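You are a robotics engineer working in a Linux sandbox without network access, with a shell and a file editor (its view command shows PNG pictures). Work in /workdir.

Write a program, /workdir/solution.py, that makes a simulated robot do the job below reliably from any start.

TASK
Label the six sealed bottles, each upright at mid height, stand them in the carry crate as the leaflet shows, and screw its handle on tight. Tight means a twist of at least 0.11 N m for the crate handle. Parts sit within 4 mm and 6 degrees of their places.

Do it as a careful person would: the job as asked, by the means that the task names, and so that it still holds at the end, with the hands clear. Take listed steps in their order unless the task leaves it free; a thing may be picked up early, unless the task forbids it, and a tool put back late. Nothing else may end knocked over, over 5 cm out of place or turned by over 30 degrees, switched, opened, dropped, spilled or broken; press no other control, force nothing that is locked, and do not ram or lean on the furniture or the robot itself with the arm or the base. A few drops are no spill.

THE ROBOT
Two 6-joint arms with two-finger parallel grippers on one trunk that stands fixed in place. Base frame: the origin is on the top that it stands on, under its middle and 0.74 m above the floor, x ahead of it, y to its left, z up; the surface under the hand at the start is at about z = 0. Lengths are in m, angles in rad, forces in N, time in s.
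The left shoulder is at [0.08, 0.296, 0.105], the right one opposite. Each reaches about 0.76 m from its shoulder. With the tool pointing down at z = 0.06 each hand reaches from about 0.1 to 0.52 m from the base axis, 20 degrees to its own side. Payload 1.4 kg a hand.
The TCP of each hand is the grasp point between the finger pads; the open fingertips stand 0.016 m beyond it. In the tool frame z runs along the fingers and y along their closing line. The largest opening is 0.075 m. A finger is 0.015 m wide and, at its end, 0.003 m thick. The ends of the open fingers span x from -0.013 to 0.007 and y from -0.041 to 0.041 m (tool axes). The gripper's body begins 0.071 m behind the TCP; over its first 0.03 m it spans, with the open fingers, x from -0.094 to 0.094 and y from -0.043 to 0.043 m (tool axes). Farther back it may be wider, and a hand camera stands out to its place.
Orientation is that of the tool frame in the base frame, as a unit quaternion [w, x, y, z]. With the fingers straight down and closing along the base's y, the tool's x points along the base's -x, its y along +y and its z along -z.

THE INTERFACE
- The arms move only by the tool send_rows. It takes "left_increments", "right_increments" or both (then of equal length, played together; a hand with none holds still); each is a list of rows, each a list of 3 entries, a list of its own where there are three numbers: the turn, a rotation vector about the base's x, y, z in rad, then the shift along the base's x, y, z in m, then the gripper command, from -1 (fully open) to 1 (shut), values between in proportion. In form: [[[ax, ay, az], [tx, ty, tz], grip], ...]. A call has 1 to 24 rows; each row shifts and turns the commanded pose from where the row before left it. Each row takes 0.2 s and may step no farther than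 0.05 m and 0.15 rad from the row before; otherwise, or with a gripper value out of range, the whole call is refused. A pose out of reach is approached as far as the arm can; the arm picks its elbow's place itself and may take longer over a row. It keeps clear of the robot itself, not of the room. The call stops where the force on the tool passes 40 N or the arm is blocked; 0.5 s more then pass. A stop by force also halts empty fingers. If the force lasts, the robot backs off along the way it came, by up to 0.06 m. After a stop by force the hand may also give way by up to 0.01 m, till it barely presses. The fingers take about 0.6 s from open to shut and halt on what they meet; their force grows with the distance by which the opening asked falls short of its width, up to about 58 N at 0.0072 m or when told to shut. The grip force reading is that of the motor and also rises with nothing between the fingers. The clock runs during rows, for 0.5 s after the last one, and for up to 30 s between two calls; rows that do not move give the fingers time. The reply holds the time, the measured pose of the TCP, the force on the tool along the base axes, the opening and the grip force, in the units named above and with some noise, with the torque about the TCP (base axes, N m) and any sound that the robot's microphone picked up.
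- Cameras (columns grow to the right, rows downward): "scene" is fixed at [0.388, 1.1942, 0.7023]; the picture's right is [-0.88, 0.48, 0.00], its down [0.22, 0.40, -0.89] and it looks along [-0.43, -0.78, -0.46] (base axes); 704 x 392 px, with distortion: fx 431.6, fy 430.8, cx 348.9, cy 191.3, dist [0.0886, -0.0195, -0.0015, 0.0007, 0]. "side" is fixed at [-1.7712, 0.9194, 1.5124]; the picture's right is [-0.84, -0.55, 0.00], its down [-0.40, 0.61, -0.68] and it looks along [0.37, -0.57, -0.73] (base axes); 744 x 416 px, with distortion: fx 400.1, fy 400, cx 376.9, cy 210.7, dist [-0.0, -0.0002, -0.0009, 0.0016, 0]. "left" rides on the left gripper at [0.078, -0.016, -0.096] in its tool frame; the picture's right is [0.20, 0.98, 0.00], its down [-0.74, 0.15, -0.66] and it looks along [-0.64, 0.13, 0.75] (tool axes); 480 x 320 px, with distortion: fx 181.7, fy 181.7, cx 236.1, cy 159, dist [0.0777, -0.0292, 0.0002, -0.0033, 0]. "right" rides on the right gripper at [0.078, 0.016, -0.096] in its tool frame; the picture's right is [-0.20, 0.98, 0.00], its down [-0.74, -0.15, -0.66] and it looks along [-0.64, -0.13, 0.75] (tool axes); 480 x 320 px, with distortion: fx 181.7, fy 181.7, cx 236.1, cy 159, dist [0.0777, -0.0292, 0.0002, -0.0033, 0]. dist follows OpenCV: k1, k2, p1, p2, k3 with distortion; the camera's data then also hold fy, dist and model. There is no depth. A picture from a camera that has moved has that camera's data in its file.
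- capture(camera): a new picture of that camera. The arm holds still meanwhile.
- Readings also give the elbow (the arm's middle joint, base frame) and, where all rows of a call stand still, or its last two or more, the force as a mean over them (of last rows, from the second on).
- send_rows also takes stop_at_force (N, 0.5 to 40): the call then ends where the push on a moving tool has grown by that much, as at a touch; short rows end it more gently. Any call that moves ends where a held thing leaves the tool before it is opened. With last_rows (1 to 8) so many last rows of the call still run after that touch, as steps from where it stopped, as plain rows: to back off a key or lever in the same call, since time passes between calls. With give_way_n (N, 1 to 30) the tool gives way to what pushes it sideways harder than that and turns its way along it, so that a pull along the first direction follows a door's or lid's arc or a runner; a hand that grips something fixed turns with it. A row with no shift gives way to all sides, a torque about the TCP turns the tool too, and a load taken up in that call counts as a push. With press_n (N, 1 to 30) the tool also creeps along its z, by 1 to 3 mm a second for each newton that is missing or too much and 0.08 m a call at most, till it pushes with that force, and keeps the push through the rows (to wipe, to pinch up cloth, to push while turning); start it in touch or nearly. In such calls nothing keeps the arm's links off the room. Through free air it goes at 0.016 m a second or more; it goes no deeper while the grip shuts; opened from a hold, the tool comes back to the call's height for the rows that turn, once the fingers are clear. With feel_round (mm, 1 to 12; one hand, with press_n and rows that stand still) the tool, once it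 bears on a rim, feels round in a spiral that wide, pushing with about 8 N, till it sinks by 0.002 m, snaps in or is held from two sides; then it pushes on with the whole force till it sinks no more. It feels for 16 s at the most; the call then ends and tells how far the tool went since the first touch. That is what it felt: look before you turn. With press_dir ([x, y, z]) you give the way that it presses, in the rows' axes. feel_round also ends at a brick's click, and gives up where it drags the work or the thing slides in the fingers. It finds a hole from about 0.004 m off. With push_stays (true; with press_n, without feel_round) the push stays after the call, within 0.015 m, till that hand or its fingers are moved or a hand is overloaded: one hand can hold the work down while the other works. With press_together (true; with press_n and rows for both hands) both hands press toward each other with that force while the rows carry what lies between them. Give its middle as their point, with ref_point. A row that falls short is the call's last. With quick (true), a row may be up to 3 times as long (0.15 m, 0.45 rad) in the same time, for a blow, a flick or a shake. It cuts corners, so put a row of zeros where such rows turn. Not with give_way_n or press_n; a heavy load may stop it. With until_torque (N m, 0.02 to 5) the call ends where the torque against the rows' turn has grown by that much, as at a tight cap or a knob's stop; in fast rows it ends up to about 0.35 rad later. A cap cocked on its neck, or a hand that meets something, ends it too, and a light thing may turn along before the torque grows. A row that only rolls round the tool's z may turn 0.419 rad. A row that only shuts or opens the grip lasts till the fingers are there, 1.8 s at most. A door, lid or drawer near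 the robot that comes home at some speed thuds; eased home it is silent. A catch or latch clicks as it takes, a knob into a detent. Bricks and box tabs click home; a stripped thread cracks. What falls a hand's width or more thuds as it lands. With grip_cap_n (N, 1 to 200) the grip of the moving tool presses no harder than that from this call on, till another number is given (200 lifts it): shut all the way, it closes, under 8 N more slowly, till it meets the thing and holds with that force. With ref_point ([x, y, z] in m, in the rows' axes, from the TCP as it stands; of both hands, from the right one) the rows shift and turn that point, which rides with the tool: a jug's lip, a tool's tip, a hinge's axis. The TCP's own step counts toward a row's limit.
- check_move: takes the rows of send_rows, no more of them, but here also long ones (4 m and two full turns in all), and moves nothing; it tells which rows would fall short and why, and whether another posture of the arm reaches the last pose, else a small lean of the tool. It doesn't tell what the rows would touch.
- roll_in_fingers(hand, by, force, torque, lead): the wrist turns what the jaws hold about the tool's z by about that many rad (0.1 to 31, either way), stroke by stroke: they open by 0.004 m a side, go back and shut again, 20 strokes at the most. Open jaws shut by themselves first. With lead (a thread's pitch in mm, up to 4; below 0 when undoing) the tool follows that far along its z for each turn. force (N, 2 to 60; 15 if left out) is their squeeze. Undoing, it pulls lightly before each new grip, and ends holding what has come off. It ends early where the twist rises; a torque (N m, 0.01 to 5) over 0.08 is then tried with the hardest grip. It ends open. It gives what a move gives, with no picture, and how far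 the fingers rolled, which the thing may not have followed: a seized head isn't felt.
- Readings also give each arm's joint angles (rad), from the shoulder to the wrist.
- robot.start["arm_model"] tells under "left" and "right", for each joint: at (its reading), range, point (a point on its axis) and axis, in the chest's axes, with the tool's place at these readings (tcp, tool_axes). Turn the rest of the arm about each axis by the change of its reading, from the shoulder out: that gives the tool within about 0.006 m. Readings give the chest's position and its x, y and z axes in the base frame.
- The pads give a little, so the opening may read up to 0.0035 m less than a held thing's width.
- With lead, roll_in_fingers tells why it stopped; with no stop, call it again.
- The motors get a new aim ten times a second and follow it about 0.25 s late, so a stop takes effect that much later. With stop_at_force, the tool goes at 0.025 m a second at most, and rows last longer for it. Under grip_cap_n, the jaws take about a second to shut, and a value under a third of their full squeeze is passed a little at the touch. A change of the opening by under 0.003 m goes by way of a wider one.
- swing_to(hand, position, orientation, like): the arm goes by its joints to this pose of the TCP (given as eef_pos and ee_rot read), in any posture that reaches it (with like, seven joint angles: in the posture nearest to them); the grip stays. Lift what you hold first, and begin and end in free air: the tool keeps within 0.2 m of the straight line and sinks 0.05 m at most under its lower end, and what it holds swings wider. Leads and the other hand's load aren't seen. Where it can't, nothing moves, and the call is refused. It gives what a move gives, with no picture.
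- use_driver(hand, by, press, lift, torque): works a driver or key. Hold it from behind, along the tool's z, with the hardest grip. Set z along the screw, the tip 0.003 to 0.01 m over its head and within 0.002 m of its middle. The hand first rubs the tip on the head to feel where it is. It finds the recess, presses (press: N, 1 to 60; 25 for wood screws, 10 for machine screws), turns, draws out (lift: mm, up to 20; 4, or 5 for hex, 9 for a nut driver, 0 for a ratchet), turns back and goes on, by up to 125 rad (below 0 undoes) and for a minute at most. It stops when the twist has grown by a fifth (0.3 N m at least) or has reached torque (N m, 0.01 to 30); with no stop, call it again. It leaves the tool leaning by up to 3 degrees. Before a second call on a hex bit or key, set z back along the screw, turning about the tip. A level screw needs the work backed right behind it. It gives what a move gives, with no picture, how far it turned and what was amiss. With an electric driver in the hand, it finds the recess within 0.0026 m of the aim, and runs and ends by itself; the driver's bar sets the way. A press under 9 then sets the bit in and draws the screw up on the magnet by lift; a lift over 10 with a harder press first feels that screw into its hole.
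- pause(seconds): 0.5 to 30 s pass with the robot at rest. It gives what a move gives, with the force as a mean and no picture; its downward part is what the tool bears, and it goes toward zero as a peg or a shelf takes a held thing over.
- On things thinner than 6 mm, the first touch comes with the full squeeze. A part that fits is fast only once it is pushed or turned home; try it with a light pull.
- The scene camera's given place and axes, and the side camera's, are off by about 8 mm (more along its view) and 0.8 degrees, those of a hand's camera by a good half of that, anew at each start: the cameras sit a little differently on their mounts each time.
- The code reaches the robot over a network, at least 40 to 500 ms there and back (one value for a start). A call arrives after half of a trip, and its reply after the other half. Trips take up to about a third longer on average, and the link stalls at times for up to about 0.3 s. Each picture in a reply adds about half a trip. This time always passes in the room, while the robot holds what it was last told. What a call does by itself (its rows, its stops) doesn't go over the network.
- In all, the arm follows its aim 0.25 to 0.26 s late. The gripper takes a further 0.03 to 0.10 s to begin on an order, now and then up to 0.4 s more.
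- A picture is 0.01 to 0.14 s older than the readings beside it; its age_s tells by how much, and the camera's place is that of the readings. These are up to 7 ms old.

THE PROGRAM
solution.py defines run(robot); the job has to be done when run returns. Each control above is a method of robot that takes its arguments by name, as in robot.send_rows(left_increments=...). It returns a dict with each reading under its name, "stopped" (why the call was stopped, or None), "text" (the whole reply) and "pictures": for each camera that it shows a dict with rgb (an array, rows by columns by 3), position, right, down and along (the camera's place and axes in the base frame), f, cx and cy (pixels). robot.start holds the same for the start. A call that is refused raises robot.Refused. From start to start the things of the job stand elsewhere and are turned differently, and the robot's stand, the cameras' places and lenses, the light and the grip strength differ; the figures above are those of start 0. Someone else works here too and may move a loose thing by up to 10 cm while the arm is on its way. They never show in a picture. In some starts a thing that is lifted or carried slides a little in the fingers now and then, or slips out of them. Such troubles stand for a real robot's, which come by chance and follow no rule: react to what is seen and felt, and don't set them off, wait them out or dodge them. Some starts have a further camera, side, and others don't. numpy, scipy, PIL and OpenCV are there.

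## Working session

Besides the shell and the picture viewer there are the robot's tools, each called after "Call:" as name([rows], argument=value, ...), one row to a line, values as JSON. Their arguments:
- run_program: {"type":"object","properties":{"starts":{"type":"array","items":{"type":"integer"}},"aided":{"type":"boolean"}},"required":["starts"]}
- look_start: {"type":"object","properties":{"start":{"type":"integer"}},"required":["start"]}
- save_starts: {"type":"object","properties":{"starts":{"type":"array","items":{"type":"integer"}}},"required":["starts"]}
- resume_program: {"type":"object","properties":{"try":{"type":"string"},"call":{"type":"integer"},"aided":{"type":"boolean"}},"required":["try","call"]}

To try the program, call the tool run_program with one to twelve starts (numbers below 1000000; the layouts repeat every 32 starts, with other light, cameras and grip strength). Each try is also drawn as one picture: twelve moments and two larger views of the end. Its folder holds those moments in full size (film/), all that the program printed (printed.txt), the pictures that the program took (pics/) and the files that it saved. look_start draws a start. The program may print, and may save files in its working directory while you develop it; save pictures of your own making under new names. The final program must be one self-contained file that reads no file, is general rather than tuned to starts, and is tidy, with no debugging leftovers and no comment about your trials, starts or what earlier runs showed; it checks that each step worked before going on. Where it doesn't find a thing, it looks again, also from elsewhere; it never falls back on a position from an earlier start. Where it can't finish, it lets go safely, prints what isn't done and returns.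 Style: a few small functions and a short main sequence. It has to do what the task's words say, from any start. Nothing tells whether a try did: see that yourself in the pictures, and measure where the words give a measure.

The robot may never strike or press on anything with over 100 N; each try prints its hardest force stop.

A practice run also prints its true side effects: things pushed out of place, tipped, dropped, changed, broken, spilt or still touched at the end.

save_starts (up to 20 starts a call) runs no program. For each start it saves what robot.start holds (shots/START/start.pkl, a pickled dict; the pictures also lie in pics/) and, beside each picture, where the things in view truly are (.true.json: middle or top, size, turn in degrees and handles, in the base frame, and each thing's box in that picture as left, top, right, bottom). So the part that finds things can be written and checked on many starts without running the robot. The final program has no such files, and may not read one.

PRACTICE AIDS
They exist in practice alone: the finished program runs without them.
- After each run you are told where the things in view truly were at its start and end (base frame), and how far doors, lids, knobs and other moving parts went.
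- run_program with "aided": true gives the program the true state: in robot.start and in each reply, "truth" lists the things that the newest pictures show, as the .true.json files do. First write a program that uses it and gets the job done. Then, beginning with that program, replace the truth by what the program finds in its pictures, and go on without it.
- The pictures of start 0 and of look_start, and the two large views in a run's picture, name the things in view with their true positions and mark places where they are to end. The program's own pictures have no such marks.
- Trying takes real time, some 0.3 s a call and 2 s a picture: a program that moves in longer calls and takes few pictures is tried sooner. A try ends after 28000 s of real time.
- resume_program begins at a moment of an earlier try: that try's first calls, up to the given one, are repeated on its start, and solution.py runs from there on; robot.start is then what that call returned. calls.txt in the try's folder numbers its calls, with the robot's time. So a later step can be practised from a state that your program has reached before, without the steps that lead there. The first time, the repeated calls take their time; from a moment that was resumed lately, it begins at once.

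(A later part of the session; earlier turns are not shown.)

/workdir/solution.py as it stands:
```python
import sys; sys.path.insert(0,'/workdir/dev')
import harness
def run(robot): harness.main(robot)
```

Call:
run_program(starts=[64012,64018,64021,64003,64010,64011], aided=true)

```text
start 64012: the program ran to its end; ended at 967 s after 504 calls; force stops 0; side effects: six handle is still touched; picture: runs/047_start64012/film.png
truly, at the start (base frame, m): carry crate middle [0.425, 0.203, 0.031], turned -78.0 degrees; sealed bottle middle [0.158, 0.315, 0.079], turned 125.0 degrees; sticky label middle [0.261, 0.055, 0.042], turned 167.0 degrees; sealed bottle middle [0.402, 0.35, 0.079], turned -26.0 degrees; sticky label middle [0.248, 0.002, 0.042], turned 167.0 degrees; sealed bottle middle [0.491, 0.351, 0.079], turned 127.0 degrees; sticky label middle [0.236, -0.052, 0.042], turned 167.0 degrees; sealed bottle middle [0.249, 0.36, 0.079], turned -112.0 degrees; sticky label middle [0.325, 0.04, 0.042], turned 167.0 degrees; sealed bottle middle [0.304, 0.493, 0.079], turned 141.0 degrees; sticky label middle [0.313, -0.013, 0.042], turned 167.0 degrees; sealed bottle middle [0.408, 0.463, 0.079], turned -133.0 degrees; sticky label middle [0.3, -0.067, 0.042], turned 167.0 degrees; crate handle middle [0.443, 0.054, 0.088], turned -86.0 degrees; filling funnel middle [0.436, -0.303, 0.041], turned -90.0 degrees; filling funnel middle [0.348, -0.303, 0.041], turned -90.0 degrees
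truly, at the end (base frame, m): carry crate middle [0.425, 0.203, 0.031], turned -78.0 degrees; sealed bottle middle [0.099, 0.073, 0.079], turned 38.0 degrees; sticky label middle [0.09, 0.092, 0.075], turned -155.0 degrees; sealed bottle middle [0.402, 0.35, 0.079], turned -26.0 degrees; sticky label middle [0.324, 0.111, 0.004], turned 45.0 degrees; sealed bottle middle [0.491, 0.351, 0.079], turned 127.0 degrees; sticky label middle [0.236, -0.052, 0.042], turned 167.0 degrees; sealed bottle middle [0.319, 0.358, 0.079], turned 157.0 degrees; sticky label middle [0.31, 0.378, 0.075], turned -155.0 degrees; sealed bottle middle [0.304, 0.493, 0.079], turned 141.0 degrees; sticky label middle [0.313, -0.013, 0.042], turned 167.0 degrees; sealed bottle middle [0.408, 0.463, 0.079], turned -133.0 degrees; sticky label middle [0.3, -0.067, 0.042], turned 167.0 degrees; crate handle middle [0.443, 0.054, 0.088], turned -87.0 degrees; bottle cradle middle [0.253, 0.193, 0.018], turned -91.0 degrees; label rack middle [0.28, -0.006, 0.023], turned -103.0 degrees
69 setback: forced drop chan
223 setback: stopped in row 7 (left hand): the held thing left the tool; the commanded pose is now the measured one
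294 setback: forced drop wall
349 setback: forced drop cap
446 setback: the grip missed
502 setback: the grip missed
Enough('setbacks') call 502 run:2504>attempt:2476>b_letgo:75

start 64018: the program ran to its end; ended at 730 s after 343 calls; force stops 0; side effects: none; picture: runs/047_start64018/film.png
truly, at the start (base frame, m): carry crate middle [0.405, 0.319, 0.031], turned -177.0 degrees; sealed bottle middle [0.247, 0.473, 0.079], turned -112.0 degrees; sticky label middle [0.214, 0.153, 0.042], turned 156.0 degrees; sealed bottle middle [0.347, 0.465, 0.079], turned 53.0 degrees; sticky label middle [0.191, 0.102, 0.042], turned 156.0 degrees; sealed bottle middle [0.45, 0.497, 0.079], turned 21.0 degrees; sticky label middle [0.169, 0.052, 0.042], turned 156.0 degrees; sealed bottle middle [0.212, 0.561, 0.079], turned -118.0 degrees; sticky label middle [0.274, 0.126, 0.042], turned 156.0 degrees; sealed bottle middle [0.312, 0.602, 0.079], turned 98.0 degrees; sticky label middle [0.252, 0.076, 0.042], turned 156.0 degrees; sealed bottle middle [0.529, 0.549, 0.079], turned -85.0 degrees; sticky label middle [0.23, 0.025, 0.042], turned 156.0 degrees; crate handle middle [0.4, 0.133, 0.088], turned -76.0 degrees; filling funnel middle [0.436, -0.203, 0.041], turned -90.0 degrees; filling funnel middle [0.348, -0.203, 0.041], turned -90.0 degrees
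truly, at the end (base frame, m): carry crate middle [0.405, 0.319, 0.031], turned -177.0 degrees; sealed bottle middle [0.253, 0.281, 0.043], turned 180.0 degrees; sticky label middle [0.016, 0.444, 0.004], turned 132.0 degrees; sealed bottle middle [0.347, 0.465, 0.079], turned 53.0 degrees; sticky label middle [0.009, 0.611, 0.004], turned 100.0 degrees; sealed bottle middle [0.45, 0.497, 0.079], turned 21.0 degrees; sticky label middle [0.169, 0.052, 0.042], turned 156.0 degrees; sealed bottle middle [0.212, 0.561, 0.079], turned -118.0 degrees; sticky label middle [0.274, 0.126, 0.042], turned 156.0 degrees; sealed bottle middle [0.312, 0.602, 0.079], turned 98.0 degrees; sticky label middle [0.295, 0.055, 0.004], turned -22.0 degrees; sealed bottle middle [0.529, 0.549, 0.079], turned -85.0 degrees; sticky label middle [0.23, 0.025, 0.042], turned 156.0 degrees; crate handle middle [0.4, 0.133, 0.088], turned -76.0 degrees; label rack middle [0.222, 0.089, 0.023], turned -114.0 degrees; handle stand middle [0.4, 0.133, 0.02], turned -76.0 degrees
71 setback: forced drop cap
150 setback: stopped in row 5 (left hand): the arm was blocked (forearm on something outside); the commanded pose is now the measured one
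218 setback: forced drop wall
282 setback: a fallen label is not where it was
341 setback: the grip missed
Enough('setbacks') call 341 run:2504>attempt:2476>b_letgo:75

start 64021: the program ran to its end; ended at 641 s after 351 calls; force stops 0; side effects: none; picture: runs/047_start64021/film.png
truly, at the start (base frame, m): carry crate middle [0.405, 0.233, 0.031], turned -74.0 degrees; sealed bottle middle [0.196, 0.43, 0.079], turned 2.0 degrees; sticky label middle [0.232, 0.068, 0.042], turned 180.0 degrees; sealed bottle middle [0.305, 0.402, 0.079], turned -84.0 degrees; sticky label middle [0.231, 0.013, 0.042], turned 180.0 degrees; sealed bottle middle [0.424, 0.415, 0.079], turned 81.0 degrees; sticky label middle [0.231, -0.042, 0.042], turned 180.0 degrees; sealed bottle middle [0.208, 0.529, 0.079], turned 130.0 degrees; sticky label middle [0.298, 0.068, 0.042], turned 180.0 degrees; sealed bottle middle [0.341, 0.52, 0.079], turned -98.0 degrees; sticky label middle [0.297, 0.013, 0.042], turned 180.0 degrees; sealed bottle middle [0.514, 0.536, 0.079], turned 118.0 degrees; sticky label middle [0.297, -0.042, 0.042], turned 180.0 degrees; crate handle middle [0.429, 0.016, 0.088], turned -71.0 degrees; filling funnel middle [0.348, -0.253, 0.041], turned -90.0 degrees; filling funnel middle [0.436, -0.253, 0.041], turned -90.0 degrees
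truly, at the end (base frame, m): carry crate middle [0.405, 0.233, 0.031], turned -74.0 degrees; sealed bottle middle [0.102, 0.063, 0.079], turned -100.0 degrees; sticky label middle [0.041, 0.434, 0.004], turned 51.0 degrees; sealed bottle middle [0.253, 0.231, 0.043], turned 180.0 degrees; sticky label middle [0.09, 0.081, 0.075], turned -149.0 degrees; sealed bottle middle [0.424, 0.415, 0.079], turned 81.0 degrees; sticky label middle [0.231, -0.042, 0.042], turned 180.0 degrees; sealed bottle middle [0.208, 0.529, 0.079], turned 130.0 degrees; sticky label middle [0.298, 0.068, 0.042], turned 180.0 degrees; sealed bottle middle [0.341, 0.52, 0.079], turned -98.0 degrees; sticky label middle [0.297, 0.013, 0.042], turned 180.0 degrees; sealed bottle middle [0.514, 0.536, 0.079], turned 118.0 degrees; sticky label middle [0.297, -0.042, 0.042], turned 180.0 degrees; crate handle middle [0.429, 0.016, 0.088], turned -71.0 degrees; spacer middle [0.223, -0.325, 0.025], turned -90.0 degrees; stand base middle [0.318, -0.465, 0.111], turned -90.0 degrees
67 setback: no free way
128 setback: forced drop chan
184 setback: the grip missed
349 setback: a fallen label is not where it was
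Enough('setbacks') call 349 run:2504>attempt:2476>b_letgo:75

start 64003: the program ran to its end; ended at 885 s after 431 calls; force stops 0; side effects: six label is still touched; picture: runs/047_start64003/film.png
truly, at the start (base frame, m): carry crate middle [0.41, 0.389, 0.031], turned -153.0 degrees; sealed bottle middle [0.141, 0.457, 0.079], turned 127.0 degrees; sticky label middle [0.191, 0.222, 0.042], turned -162.0 degrees; sealed bottle middle [0.337, 0.554, 0.079], turned -148.0 degrees; sticky label middle [0.207, 0.169, 0.042], turned -162.0 degrees; sealed bottle middle [0.482, 0.573, 0.079], turned -148.0 degrees; sticky label middle [0.224, 0.117, 0.042], turned -162.0 degrees; sealed bottle middle [0.249, 0.634, 0.079], turned -115.0 degrees; sticky label middle [0.254, 0.242, 0.042], turned -162.0 degrees; sealed bottle middle [0.371, 0.675, 0.079], turned 117.0 degrees; sticky label middle [0.27, 0.189, 0.042], turned -162.0 degrees; sealed bottle middle [0.545, 0.675, 0.079], turned -14.0 degrees; sticky label middle [0.287, 0.137, 0.042], turned -162.0 degrees; crate handle middle [0.453, 0.175, 0.088], turned -115.0 degrees; drip tray middle [0.428, -0.315, 0.011], turned -90.0 degrees; stand base middle [0.318, -0.315, 0.111], turned -90.0 degrees
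truly, at the end (base frame, m): carry crate middle [0.434, 0.4, 0.031], turned -152.0 degrees; sealed bottle middle [0.192, 0.419, 0.029], turned -120.0 degrees; sticky label middle [0.234, 0.369, 0.037], turned -12.0 degrees; sealed bottle middle [0.347, 0.328, 0.025], turned -151.0 degrees; sticky label middle [0.197, 0.426, 0.049], turned 54.0 degrees; sealed bottle middle [0.482, 0.573, 0.079], turned -148.0 degrees; sticky label middle [0.224, 0.117, 0.042], turned -162.0 degrees; sealed bottle middle [0.266, 0.491, 0.053], turned 77.0 degrees; sticky label middle [0.298, 0.251, 0.007], turned 17.0 degrees; sealed bottle middle [0.371, 0.675, 0.079], turned 117.0 degrees; sticky label middle [0.27, 0.189, 0.042], turned -162.0 degrees; sealed bottle middle [0.545, 0.675, 0.079], turned -14.0 degrees; sticky label middle [0.287, 0.137, 0.042], turned -162.0 degrees; crate handle middle [0.453, 0.175, 0.088], turned -115.0 degrees; label rack middle [0.239, 0.179, 0.023], turned -72.0 degrees; bottle cradle middle [0.251, 0.394, 0.018], turned -90.0 degrees
71 setback: forced drop prop
149 setback: stopped in row 7 (left hand): the held thing left the tool; the commanded pose is now the measured one
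299 setback: a thing is not where it was
372 setback: forced drop wall
429 setback: the grip missed
Enough('setbacks') call 429 run:2504>attempt:2476>b_letgo:75

start 64010: the program ran to its end; ended at 938 s after 476 calls; force stops 0; side effects: none; picture: runs/047_start64010/film.png
truly, at the start (base frame, m): carry crate middle [0.417, 0.342, 0.031], turned -18.0 degrees; sealed bottle middle [0.256, 0.543, 0.079], turned -91.0 degrees; sealed bottle middle [0.334, 0.525, 0.079], turned -37.0 degrees; sealed bottle middle [0.465, 0.535, 0.079], turned -110.0 degrees; sealed bottle middle [0.105, 0.516, 0.079], turned 25.0 degrees; sticky label middle [0.338, 0.182, 0.042], turned 170.0 degrees; sealed bottle middle [0.277, 0.651, 0.079], turned -79.0 degrees; sticky label middle [0.328, 0.128, 0.042], turned 170.0 degrees; sealed bottle middle [0.491, 0.704, 0.079], turned 77.0 degrees; crate handle middle [0.471, 0.167, 0.088], turned -106.0 degrees; drip tray middle [0.428, -0.315, 0.011], turned -90.0 degrees; stand base middle [0.318, -0.315, 0.111], turned -90.0 degrees; funnel rail middle [0.509, -0.315, 0.018], turned -90.0 degrees; rail rest middle [0.509, -0.315, 0.007], turned -90.0 degrees; handle stand middle [0.471, 0.167, 0.02], turned -106.0 degrees; filling funnel middle [0.436, -0.103, 0.041], turned -90.0 degrees
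truly, at the end (base frame, m): carry crate middle [0.417, 0.342, 0.031], turned -18.0 degrees; sealed bottle middle [0.102, 0.065, 0.079], turned -149.0 degrees; sticky label middle [0.189, -0.038, 0.076], turned 96.0 degrees; sealed bottle middle [0.253, 0.383, 0.043], turned 179.0 degrees; sticky label middle [0.081, 0.07, 0.076], turned -101.0 degrees; sealed bottle middle [0.465, 0.535, 0.079], turned -110.0 degrees; sticky label middle [0.252, 0.09, 0.042], turned 170.0 degrees; sealed bottle middle [0.168, -0.041, 0.079], turned 136.0 degrees; sticky label middle [0.338, 0.182, 0.042], turned 170.0 degrees; sealed bottle middle [0.277, 0.651, 0.079], turned -79.0 degrees; sticky label middle [0.328, 0.128, 0.042], turned 170.0 degrees; sealed bottle middle [0.491, 0.704, 0.079], turned 77.0 degrees; sticky label middle [0.318, 0.074, 0.042], turned 170.0 degrees; crate handle middle [0.471, 0.167, 0.088], turned -106.0 degrees; funnel lid middle [0.26, -0.013, 0.013], turned -90.0 degrees; label rack middle [0.295, 0.134, 0.023], turned -100.0 degrees
74 setback: forced drop wall
250 setback: forced drop chan
425 setback: no free way
Enough('all drops done') call 474 run:2502>attempt:2476>work:2486>labelling_step:2076>label_cradled:2052>take_label:131

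start 64011: the program ran to its end; ended at 1364 s after 663 calls; force stops 0; side effects: none; picture: runs/047_start64011/film.png
truly, at the start (base frame, m): carry crate middle [0.361, 0.284, 0.031], turned -70.0 degrees; sealed bottle middle [0.136, 0.438, 0.079], turned 14.0 degrees; sticky label middle [0.166, 0.105, 0.042], turned -174.0 degrees; sealed bottle middle [0.278, 0.452, 0.079], turned -78.0 degrees; sticky label middle [0.171, 0.05, 0.042], turned -174.0 degrees; sealed bottle middle [0.389, 0.529, 0.079], turned 68.0 degrees; sticky label middle [0.176, -0.005, 0.042], turned -174.0 degrees; sealed bottle middle [0.149, 0.58, 0.079], turned 74.0 degrees; sticky label middle [0.231, 0.111, 0.042], turned -174.0 degrees; sealed bottle middle [0.302, 0.572, 0.079], turned 109.0 degrees; sticky label middle [0.237, 0.056, 0.042], turned -174.0 degrees; sealed bottle middle [0.441, 0.62, 0.079], turned -11.0 degrees; sticky label middle [0.242, 0.002, 0.042], turned -174.0 degrees; crate handle middle [0.345, 0.058, 0.088], turned -82.0 degrees; filling funnel middle [0.386, -0.203, 0.041], turned -90.0 degrees; filling funnel middle [0.298, -0.203, 0.041], turned -90.0 degrees
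truly, at the end (base frame, m): carry crate middle [0.361, 0.284, 0.031], turned -70.0 degrees; sealed bottle middle [0.016, 0.47, 0.079], turned 78.0 degrees; sticky label middle [0.237, 0.167, 0.004], turned -175.0 degrees; sealed bottle middle [0.236, 0.515, 0.079], turned -44.0 degrees; sticky label middle [0.294, 0.456, 0.076], turned -153.0 degrees; sealed bottle middle [0.387, 0.533, 0.079], turned 68.0 degrees; sticky label middle [0.125, 0.549, 0.077], turned -105.0 degrees; sealed bottle middle [0.304, 0.437, 0.079], turned -38.0 degrees; sticky label middle [0.029, 0.453, 0.075], turned 35.0 degrees; sealed bottle middle [0.146, 0.544, 0.079], turned 56.0 degrees; sticky label middle [0.229, 0.494, 0.078], turned -19.0 degrees; sealed bottle middle [0.441, 0.62, 0.079], turned -11.0 degrees; sticky label middle [0.242, 0.002, 0.042], turned -175.0 degrees; crate handle middle [0.345, 0.058, 0.088], turned -82.0 degrees; label rack middle [0.204, 0.053, 0.023], turned -85.0 degrees; handle stand middle [0.345, 0.058, 0.02], turned -82.0 degrees
71 setback: forced drop gap
207 setback: forced drop prop
429 setback: forced drop cap
603 setback: no free way
Enough('calls') call 661 run:2502>attempt:2476>work:2486>labelling_step:2077>stray_step:1987>shift_label:1958>pinch_label:1907>settle:1046>b_play:71
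```

```bash
cd /workdir; F='share\|views 19\|fit label views\|settle\|offsets'; grep -v "$F" runs/047_start64003/log.txt | sed -n '12,200p' | cut -c1-200 | head -120
```

```text
   68 gap 37.1 > 37.1
FORCED prop
   71 PRINT setback: forced drop prop
[71 t133] let_go
[74 t138] survey
   113 label None true height 168.5 spin err -32.8 radial 46.4
   slots 5 hints [[223, 296]] False
   LABELS [([228, 294, 4], 178, 127.0)]
[113 t185] inspect_hint
   115 read [224. 296.   0.] (array([224.7, 297. ,   6.2]), 177, -233) [([0.228, 0.294, 0.004], 178, 127.0), ([0.254, 0.242, 0.042], 0, -162.0)]
[115 t208] take_label
   123 gap 36.6 > 36.6
[123 t227] set_label r 0.21 az 26
   125 load [-0.4  0.1 -0.2] [-0.   0.4  0. ] err [-3.   2.5] z 108.0 tilt 1 yaw -179.7/-179.0
   125 fit bottle views 1 move [-1.9 -5.   0.4] rot [-0.   0.  -0.6] hits 0.51 err [-3.1  3.4] z 43.0 tilt 90 yaw -90.5/0.0
[132 t243] press_label r 0.21 az 25
   134 fit bottle views 1 move [-0.2  1.2  0.3] rot [ 0.1 -0.  -0.6] hits 0.48 err [-3.3  4.6] z 43.0 tilt 90 yaw 89.0/0.0
   140 fit bottle views 1 move [0.3 0.  0.6] rot [-0.1  0.   0.3] hits 0.51 err [-3.   4.6] z 43.0 tilt 90 yaw -90.7/0.0
   140 label 77.4 true height 74.5 spin err 3.9 radial 21.0
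   pressed [([0.252, 0.388, 0.064], 3, 180.0)]
[140 t259] raise_up
   142 fit bottle views 1 move [ 0.1 -2.4 -0.1] rot [-0.   0.   0.6] hits 0.48 err [-2.9  2.2] z 43.0 tilt 90 yaw 0.3/0.0
   146 gap 32.4 > 31.9
   148 load [-12.2   0.9   2.6] [-0.1 -7.7  0. ] err [-1.7  1.9] z 128.0 tilt 17 yaw 90.2/-25.0
[148 t276] stand_down r 0.21 az 24
   149 STOP stopped in row 7 (left hand): the held thing left the tool; the commanded pose is now the measured one 
   149 PRINT setback: stopped in row 7 (left hand): the held thing left the tool; the commanded pose is now the measured one
[149 t278] let_go
[152 t283] survey
   191 label None true height 39.5 spin err -114.3 radial 250.2
   slots 4 hints [[219, 292]] False
   LABELS [([227, 290, 4], 180, 125.0), ([268, 447, 40], 135, -179.0)]
[191 t327] inspect_hint
   193 read [220. 292.   0.] (array([225.3, 293.4,   5.3]), 180, -236) [([0.227, 0.29, 0.004], 180, 125.0), ([0.254, 0.242, 0.042], 0, -162.0)]
[193 t351] shift_label
[193 t351] pinch_label
   197 sink 0.028 0.0126
   205 gap 39.6 > 39.6
   pinched cover 2.4 over 0.3 room 10.7
[210 t400] inspect_hint
   212 read [88.3 72.1  0. ] (array([94.4, 76.6,  9.2]), 178, 46) [([0.099, 0.074, 0.004], 180, 47.0)]
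[212 t405] shift_label
[212 t405] pinch_label
   217 sink 0.028 0.0100
   223 gap 36.6 > 36.6
   pinched cover 5.7 over 2.5 room 14.0
[229 t454] inspect_hint
   232 read [115.3  74.1   0. ] (array([99.6, 87. ,  9.6]), 1, -123) [([0.106, 0.085, 0.004], 0, -121.0)]
[232 t464] shift_label
[232 t464] pinch_label
   237 sink 0.028 0.0077
   243 gap 39.5 > 39.5
   pinched cover 6.4 over 2.5 room 14.0
[247 t506] inspect_hint
   249 read [100.9  83.2   0. ] (array([101. ,  80.6,   7.6]), 3, -3) [([0.106, 0.081, 0.004], 0, -3.0)]
[249 t510] pick_up
   252 fit bottle views 1 move [-0.  -0.7 -0.6] rot [ 0.1 -0.2 -0. ] hits 0.56 err [4.9 3.4] z 79.0 tilt 0 yaw 0.0/-148.0
   257 gap 32.0 > 32.0
[257 t530] lay_in_cradle r 0.38 az 42
   260 load [5.1 0.1 0.8] [-0.   0.4  0. ] err [-1.1  3.9] z 124.0 tilt 38 yaw -138.3/82.0
   260 fit cradle views 1 move [-3.8 -1.1  0.1] rot [-0.1 -0.   0. ] hits 0.28 err [-2.8  4.4] z 18.0 tilt 0 yaw -91.1/-90.0
[267 t554] pinch_label
   273 sink 0.028 0.0082
   279 gap 39.7 > 39.7
   pinched cover 6.1 over 2.5 room 14.0
[279 t586] set_label r 0.21 az 23
   282 load [2.3 0.1 0.9] [ 0.  -1.1 -0. ] err [-0.4  2.8] z 111.0 tilt 3 yaw 179.4/-180.0
   282 fit bottle views 1 move [ 5.6 -4.5  0.9] rot [ 0.  -0.   0.8] hits 0.24 err [-40.4  36.4] z 52.0 tilt 118 yaw 89.8/-9.0
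[289 t609] press_label r 0.21 az 22
   291 fit bottle views 1 move [-3.4  1.8 -0. ] rot [ 0.  -0.  -0.3] hits 0.28 err [-43.8  38.2] z 52.0 tilt 118 yaw 89.4/-9.0
   297 fit bottle views 1 move [-0.7 -1.3  0.1] rot [ 0.  -0.   0.1] hits 0.26 err [-44.5  36.9] z 52.0 tilt 118 yaw 89.5/-9.0
   297 label 78.2 true height 46.9 spin err 93.8 radial 42.3
   pressed [([0.254, 0.373, 0.054], 24, -165.0), ([0.258, 0.442, 0.049], 101, 144.0)]
[297 t627] raise_up
   299 fit bottle views 1 move [14.4 -3.3 -0.1] rot [ 0.  -0.  -0.9] hits 0.18 err [-30.1  33.6] z 52.0 tilt 118 yaw -1.7/-9.0
   299 PRINT setback: a thing is not where it was
[299 t629] let_go
[302 t634] survey
   342 label None true height 82.3 spin err -92.2 radial 52.7
   342 label None true height 48.5 spin err -115.9 radial 259.0
   slots 4 hints [] False
   LABELS [([254, 373, 54], 24, -165.0), ([258, 442, 49], 101, 144.0)]
[342 t682] pick_up
   344 fit bottle views 1 move [-0.1 -2.4  0.7] rot [ 0.3  0.5 -0. ] hits 0.68 err [4.6 6.1] z 79.0 tilt 0 yaw 0.0/-115.0
   349 gap 32.1 > 32.1
[349 t717] lay_in_cradle r 0.39 az 60
   352 load [ 0.7  1.3 -3.5] [-0.5 -0.6  0. ] err [-1.5  3.1] z 129.0 tilt 38 yaw -154.9/101.0
   352 fit cradle views 1 move [-3.3  0.4  0.1] rot [-0.   0.   0.2] hits 0.36 err [-3.1  5.3] z 18.0 tilt 0 yaw -90.2/-90.0
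[359 t741] take_label
   369 gap 36.9 > 36.9
FORCED wall
   372 PRINT setback: forced drop wall
[372 t765] let_go
[375 t770] survey
   414 label None true height 138.8 spin err -18.8 radial 35.9
   414 label 74.8 true height 76.9 spin err 4.7 radial 21.7
   slots 3 hints [[292, 260]] False
   LABELS [([234, 369, 37], 93, -13.0), ([197, 426, 49], 26, 54.0), ([295, 258, 5], 165, 17.0)]
[414 t816] inspect_hint
   416 read [292. 260.   0.] (array([292.7, 260.5,   6.5]), 164, 16) [([0.295, 0.258, 0.005], 165, 17.0), ([0.27, 0.189, 0.042], 0, -162.0)]
[416 t844] shift_label
[416 t844] pinch_label
   422 sink 0.028 0.0122
   429 PRINT setback: the grip missed
```

View /workdir/runs/047_start64003/film.png

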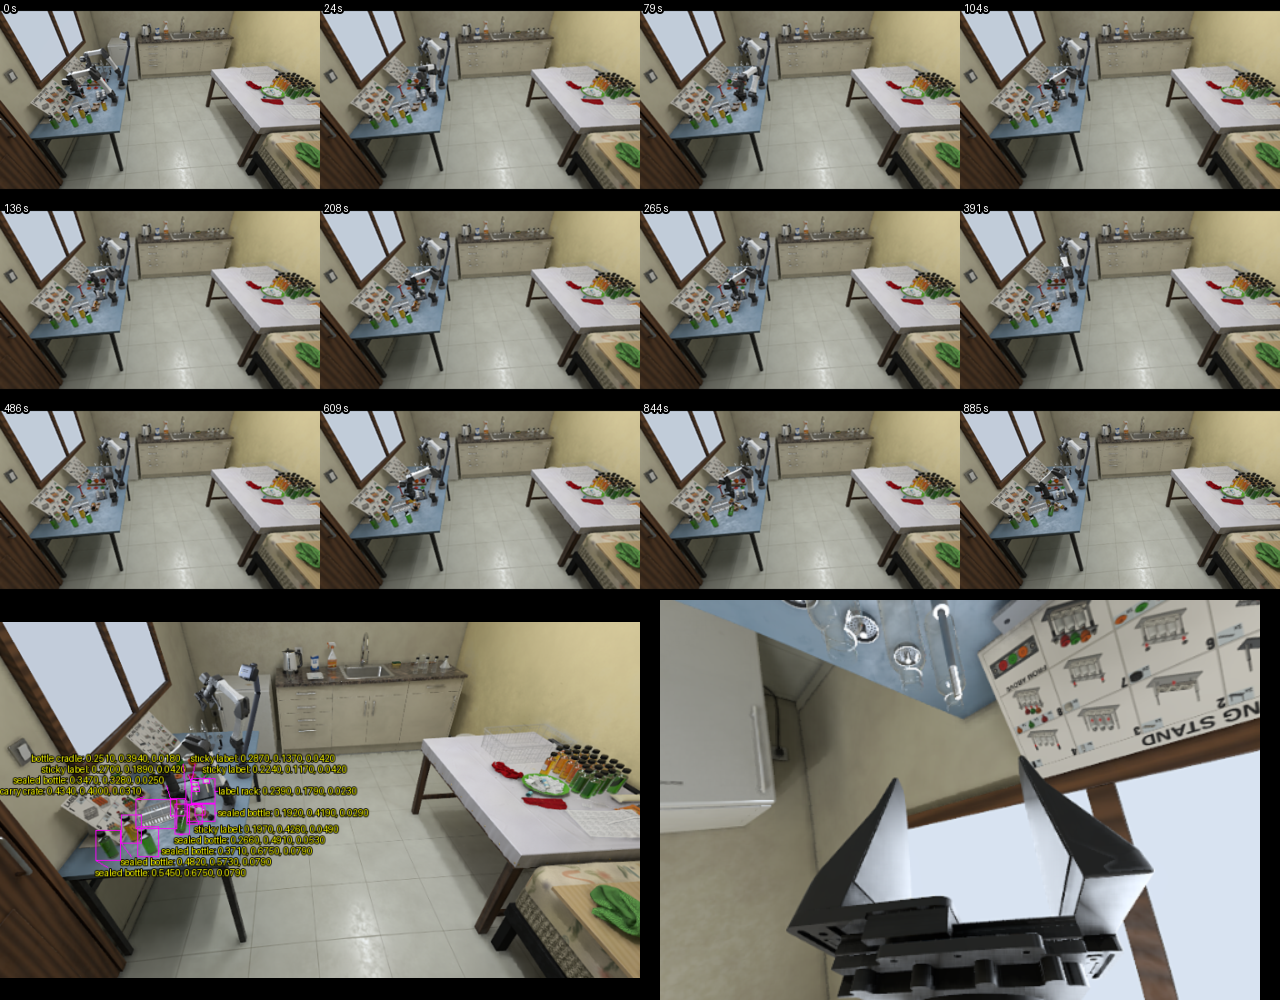

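```bash
cd /workdir; wc -l src/*; cat dev/rs.sh; cat dev/harness.py; cat dev/build.py
```

```text
   161 src/a_base.py
   160 src/b_shapes.py
   260 src/c_vision.py
   201 src/d_search.py
   301 src/e_motion.py
   290 src/f_survey.py
   230 src/g_bottles.py
   155 src/h_labels.py
   215 src/i_fallen.py
    90 src/j_steps.py
   134 src/k_crate.py
   211 src/l_handle.py
    75 src/m_main.py
  2483 total
#!/bin/bash
# rs.sh [try call [body]]
if [ -z "$1" ]; then A=""; else A=",harness.${3:-steps},('$1',$2)"; fi
printf "import sys; sys.path.insert(0,'/workdir/dev')\nimport harness\ndef run(robot): harness.main(robot$A)\n" > /workdir/solution.py
cd /workdir/dev; python -c "import harness"
"""dev harness: logs skills against the truth, saves the state before each skill for resume_program"""
import sys,io,os,pickle,traceback,time,functools
import build,rec
M=build.load()
from main import *
np.set_printoptions(precision=1,suppress=True,linewidth=170)
SH=dict(BOTTLE=BOTTLE,LABEL=LABEL,RACK=RACK,CRADLE=CRADLE,CRATE=CRATE,HANDLE=HANDLE,STAND=STAND,**{f'S{k}':s for k,s in enumerate(SLOTS)})
NAME={BOTTLE:'sealed bottle',CRADLE:'bottle cradle',CRATE:'carry crate',HANDLE:'crate handle',RACK:'sticky label',LABEL:'sticky label',STAND:'handle stand'}
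class P(pickle.Pickler):
    def persistent_id(s,o):
        if isinstance(o,rec.Rec): return 'robot'
        return next((k for k,v in SH.items() if v is o),None)
def dumps(o): f=io.BytesIO();P(f).dump(o);return f.getvalue()
def loads(b,robot=None):
    u=pickle.Unpickler(io.BytesIO(b));u.persistent_load=lambda k:robot if k=='robot' else SH[k];return u.load()
G=Plan(max_calls=1080,max_setbacks=4,setbacks=0,robot=None,base=0,states={},f=None,notes=[])
def n(): return G.base+len(G.robot.log)-1
def log(*a): print(*a,file=G.f,flush=True)
def nearest(name,p):
    T=[t for t in G.robot.truth or [] if t['name']==name]
    return min(T,key=lambda t:np.linalg.norm(t['centre']-p)) if T else None
def err(thing):
    p=thing.middle
    t=nearest(NAME[thing.shape],p)
    if t is None or thing.shape is RACK: return ''
    return 'err %s z %.1f tilt %s yaw %.1f/%s'%(1000*(p-t['centre'])[:2],1000*t['centre'][2],t.get('tilt'),heading(thing.pose[:3,0])/DEG,t['yaw'])
def hook(name,after=None,before=None,obj=M):
    f=getattr(obj,name)
    @functools.wraps(f)
    def g(*a,**k):
        if G.robot is None: return f(*a,**k)
        if before: before(*a,**k)
        r=f(*a,**k)
        if after: after(r,*a,**k)
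        return r
    setattr(obj,name,g)
def mark(name):
    def b(arm,table,*a,**k):
        G.arm,G.table=arm,table
        if name.endswith('_step'): G.states[n()]=dumps((arm,table))
        else: log(f'[{n()} t{G.robot.last["clock"]:.0f}] {name}',*(['r %.2f az %.0f'%(reach(x.middle),bearing(x.middle)/DEG) for x in a if isinstance(x,Thing)]))
    hook(name,before=b)
for nm in 'pivot_handle survey labelling_step crating_step handle_step pick_up raise_up carry_level stand_down lay_in_cradle take_label set_label press_label inspect_label pinch_label shift_label inspect_hint put_in_crate take_handle mount_handle tighten let_go put_back'.split():
    if hasattr(M,nm): mark(nm)
def a_fit(r,views,thing,others,parts=None,*a,**k):
    move,hits=r[:2]
    moved=Thing(thing.shape,move@thing.pose)
    log(f'   {n()} fit {NAME[thing.shape].split()[-1]} views {len(views)} move',1000*(moved.middle-thing.middle),'rot',step_between(np.eye(4),move)[1]/DEG,'hits %.2f'%hits,err(moved))
    G.notes.append((n(),'fit',dumps((thing.shape,thing.pose,move,parts,[(o.shape,o.pose) for o in others],views[0].tool,views[0].pose))))
hook('fit_thing',a_fit)
hook('share',lambda r,views,hue,*a,**k: log('      share',hue,'%.2f'%r) if sys._getframe(2).f_code.co_name=='locate' else None)
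def a_label(r,views,bottle,*a,**k):
    t=nearest('sticky label',bottle.point(.025,0,.075));b=nearest('sealed bottle',bottle.middle)
    s=''
    if t and b:
        d=np.array(t['centre'])-b['centre'];s='true height %.1f spin err %.1f'%(78.5+1000*d@bottle.pose[:3,2],np.arctan2(d@bottle.pose[:3,1],d@bottle.pose[:3,0])/DEG)+' radial %.1f'%(1000*np.hypot(d@bottle.pose[:3,1],d@bottle.pose[:3,0]))
    log(f'   {n()} label',r and round(1000*r,1),s)
hook('find_label',a_label)
hook('take',lambda r,arm,*a,**k:log(f'   {n()} gap %.1f > %.1f'%(1000*arm.load.width,1000*arm.gap)),obj=Arm)
hook('lower_in',lambda r,arm,path:log(f'   {n()} lower_in',r))
hook('sink',lambda r,arm,h,d:log(f'   {n()} sink {d} {r:.4f}'),obj=Arm)
hook('turn_bar',lambda r,arm,*a:log(f'   {n()} turn_bar',r,arm.grip_force,G.robot.last['left_moment']))
hook('settle',lambda r,arm,T,*a,**k:log(f'   {n()} settle',1000*step_between(T,arm.pose)[0],step_between(T,arm.pose)[1]/DEG,'pitch %.0f'%(np.arccos(-T[2,2])/DEG)),obj=Arm)
hook('play',lambda r,arm,*a,**k:r and log(f'   {n()} STOP',r,''),obj=Arm)
def b_load(arm,view,swing=15):
    G.l0=arm.load.pose;G.notes.append((n(),'load',dumps((arm.load.shape,arm.load.pose,arm.load.thing.colour,view.tool,view.pose,swing,arm.gain))))
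hook('check_load',lambda r,arm,*a,**k:log(f'   {n()} load',1000*step_between(G.l0,arm.load.pose)[0],step_between(G.l0,arm.load.pose)[1]/DEG,err(Thing(arm.load.shape,arm.pose@arm.load.pose))),b_load)
hook('calibrate',lambda r,*a:log('   offsets',r[0]/DEG,'mount',1000*(r[1]-MOUNT)[:3,3]))
class Enough(Exception): pass
def b_play(*a,**k):
    if n()>G.max_calls: raise Enough('calls')
hook('play',None,b_play,obj=Arm)
def b_letgo(*a):
    G.setbacks+=1
    if G.setbacks>=G.max_setbacks: raise Enough('setbacks')
hook('let_go',None,b_letgo)
def mode_b():
    sv=M.survey
    def survey(arm,table,*a):
        sv(arm,table,*a)
        for b in table.bottles: b.labelled=b.spin_known=True
        table.slots=list(SLOTS)
    M.survey=survey
    def fl(views,bottle,*a,**k): bottle.spin_known=True;return .075
    M.find_label=fl
def strip_test():
    tb=M.turn_bar
    def turn_bar(arm,entry,angle):
        r=tb(arm,entry,angle)
        if r and G.table.stalls==1:
            T=arm.target
            for k in range(1,16):
                arm.play([arm.joints(T@turn(2,.03*k))]*2);L=G.robot.last;h=[t for t in L['truth'] if t['name'] in('crate handle','carry crate')]
                log('   strip %d lag %.3f'%(k,arm.aim[5]-arm.q[5]),L['left_moment'],arm.grip_force,arm.gap,[t['yaw'] for t in h],[l for l in L['text'].split('\n') if 'crack' in l])
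        return r
    M.turn_bar=turn_bar
def main(robot,body=None,resume=None):
    import re
    st=re.search(r'_start(\d+)',os.getcwd());G.start=st=int(st.group(1)) if st else 0
    if 100000<=st<300000: mode_b()
    if 200000<=st<400000: strip_test()
    if 500000<=st<600000: mode_h()
    if 32000<=st<64000: body=drop_data
    if 64000<=st<96000: forced(DROPS[st%32],True);G.max_calls=660;G.max_setbacks=3
    G.robot=robot=rec.Rec(robot);G.f=open('log.txt','w');log(os.getcwd())
    M.print=lambda *a:(log(f'   {n()} PRINT',*a),str(a[0]).startswith(('setback','not done','done')) and print(n(),*a))
    try:
        if resume:
            import glob
            d=glob.glob(f'/workdir/runs/{resume[0]}*')[0];G.base=resume[1]
            G.arm,G.table=loads(pickle.load(open(d+'/states.pkl','rb'))[0][resume[1]],robot)
            body(robot,G.arm,G.table)
        else: (body or M.run)(robot)
        print('ran to the end at call',n(),'t',robot.last['clock'])
    except Exception as e:
        tb=traceback.extract_tb(e.__traceback__);print(repr(e),'call',n(),'>'.join(f'{f.name}:{f.lineno}' for f in tb[1:] if f.name!='g'))
        try: robot.capture(camera='left');robot.capture(camera='scene')
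        except Exception: pass
    finally:
        robot.save();pickle.dump((G.states,G.notes,G.base),open('states.pkl','wb'));G.f.close()
def steps(robot,arm,table):
    while M.labelling_step(arm,table) or M.crating_step(arm,table) or M.handle_step(arm,table): pass
def mode_h():
    M.labelling_step=M.crating_step=lambda *a:False
    M.tighten=lambda *a:1/0
    G.max_calls,G.max_setbacks=170,1
DROPS={12:['chan','wall','cap'],18:['cap','wall','prop'],21:['stand','chan','gap'],3:['prop','wall','cap'],10:['wall','chan','stand'],11:['gap','prop','cap']}
def forced(kinds,stop=False):
    sl,tl=M.set_label,M.take_label;kinds=list(kinds);fresh=[]
    def take_label(arm,table,plan):
        if not kinds and stop and not table.strays: raise Enough('all drops done')
        tl(arm,table,plan);fresh.append(plan)
    def set_label(arm,table,bottle,plan):
        if not(fresh and kinds) or table.strays: fresh.clear();return sl(arm,table,bottle,plan)
        slot=fresh.pop().slot;kind=kinds.pop(0);r,c=table.rack,table.cradle;s=np.sign((c.place-r.place)@r.pose[:3,1]);log('FORCED',kind)
        if kind=='stand':
            P=(Plan(pose=T,legs=[([T],.05,None)]) for sp in free_spots(arm,table,[]) for a in (112,-112,128,-128) for T in [tool_pose(sp+[0,0,.088],bearing(sp)+a*DEG,-84*DEG)])
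            arm.travel(choose(arm,P,table.things(),-1).pose,table.things())
        else:
            x,y=slot[:2,3];p={'chan':r.point(.5*x,y),'wall':r.point(x,y+.008*s),'prop':r.point(-.2*x,s*.096),'cap':c.point(.088,.01),'gap':c.point(.125,.03)}[kind]
            T=arm.target;arm.glide(shift(z=.015*(kind=='cap'))@T);T=arm.target;arm.glide(arm.eased(shift(*(p-(T@arm.load.pose)[:3,3])[:2])@T))
        arm.open(.05);G.setbacks-=1;raise Setback('forced drop '+kind)
    M.set_label,M.take_label=set_label,take_label
def near_labels(p): return [(t['centre'],t['tilt'],t['yaw']) for t in G.robot.truth or [] if t['name']=='sticky label' and np.linalg.norm((t['centre']-p)[:2])<.09]
hook('read_label',lambda r,view,near,*a:log(f'   {n()} read',1000*near,r is not None and (1000*apply(r,LABEL.middle),round(np.arccos(r[2,2])/DEG),round(heading(r[:3,1])/DEG-90)),near_labels(near)))
hook('find_free_labels',lambda r,top,t:log('   slots',len(t.slots),'hints',[(1000*l[:2]).astype(int).tolist() for l in t.hints],t.unpressed))
hook('press_label',lambda r,arm,table,b,*a:log('   pressed',near_labels(b.middle)[:2]))
def all_labels(): return [(np.round(1000*np.array(t['centre'])).astype(int).tolist(),t['tilt'],t['yaw']) for t in G.robot.truth or [] if t['name']=='sticky label' and (t['centre'][2]<.038 or t['centre'][2]>.047 or t['tilt']>8)]
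def drop_on_way(arm,table,plan,frac):
    P=arm.spaced(route(arm,arm.joints(plan.look),table.things()))
    k=int(frac*len(P));P=P[:k+3];poses=fk(np.vstack([arm.aim,P]))
    rows=[[w.tolist(),m.tolist(),1. if i<k else -.4] for i,(m,w) in enumerate(map(step_between,poses,poses[1:]))]
    for j in range(0,len(rows),24): r=arm.robot.send_rows(left_increments=rows[j:j+24])
    arm.read(r);arm.aim=arm.q if r['stopped'] else P[-1];log('   DROP at row',k,'of',len(P),1000*poses[k][:3,3],r['stopped'])
    arm.jaws=-.4;arm.gap=.0525
def drop_data(robot):
    M.park_right_arm(robot);arm,table=Arm(robot,'left'),Table();arm.rise(.24);M.survey(arm,table,0)
    rng=np.random.default_rng(G.start);count=[0];known=[]
    def set_label(arm,table,bottle,plan):
        drop_on_way(arm,table,plan,rng.uniform(.05,.95));arm.load=None;count[0]+=1
        M.back_off(arm);G.states[n()]=dumps((arm,table));M.survey(arm,table,(6,-6,3,-3,9,0)[count[0]-1]);log('   LABELS',all_labels())
        G.states[n()]=dumps((arm,table))
        for c,tilt,yaw in all_labels():
            if any(np.linalg.norm(np.subtract(c,o))<6 for o in known): continue
            known.append(c);c=np.array(c)*MM
            for side in (1,-1):
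                P=(Plan(pose=T,legs=[([T],OPEN,None)]) for h in (.07,.09,.11) for a in (45,25,65,5) for T in [arm.eased(tool_pose([*c[:2],h],bearing(c)+side*a*DEG,10*DEG))])
                p=choose(arm,P,table.things())
                if p: go_to(arm,table,p.pose,OPEN);log(f'   {n()} CLOSE',1000*c,all_labels())
        table.strays=[];table.unpressed=False
    M.set_label=set_label
    while count[0]<4 and n()<400: M.labelling_step(arm,table)
hook('find_free_labels',lambda r,top,t:log('   LABELS',all_labels()))
hook('pinch_label',lambda r,arm,table,p:log('   pinched cover %.1f over %.1f room %.1f'%(1000*p.cover,1000*p.over,1000*p.room)))
import glob,sys
def source(): return '\n\n'.join(open(f).read().rstrip('\n')+'\n' for f in sorted(glob.glob('/workdir/src/[a-z]_*.py')))
def load():
    import types
    s=source();
    if __import__('os').getcwd().endswith('dev'): open('/workdir/tmp/main.py','w').write(s)
    m=types.ModuleType('main');exec(compile(s,'/workdir/tmp/main.py','exec'),m.__dict__);sys.modules['main']=m;return m

_load=load
def load():  # cached
    import sys
    return sys.modules['main'] if 'main' in sys.modules else _load()
```

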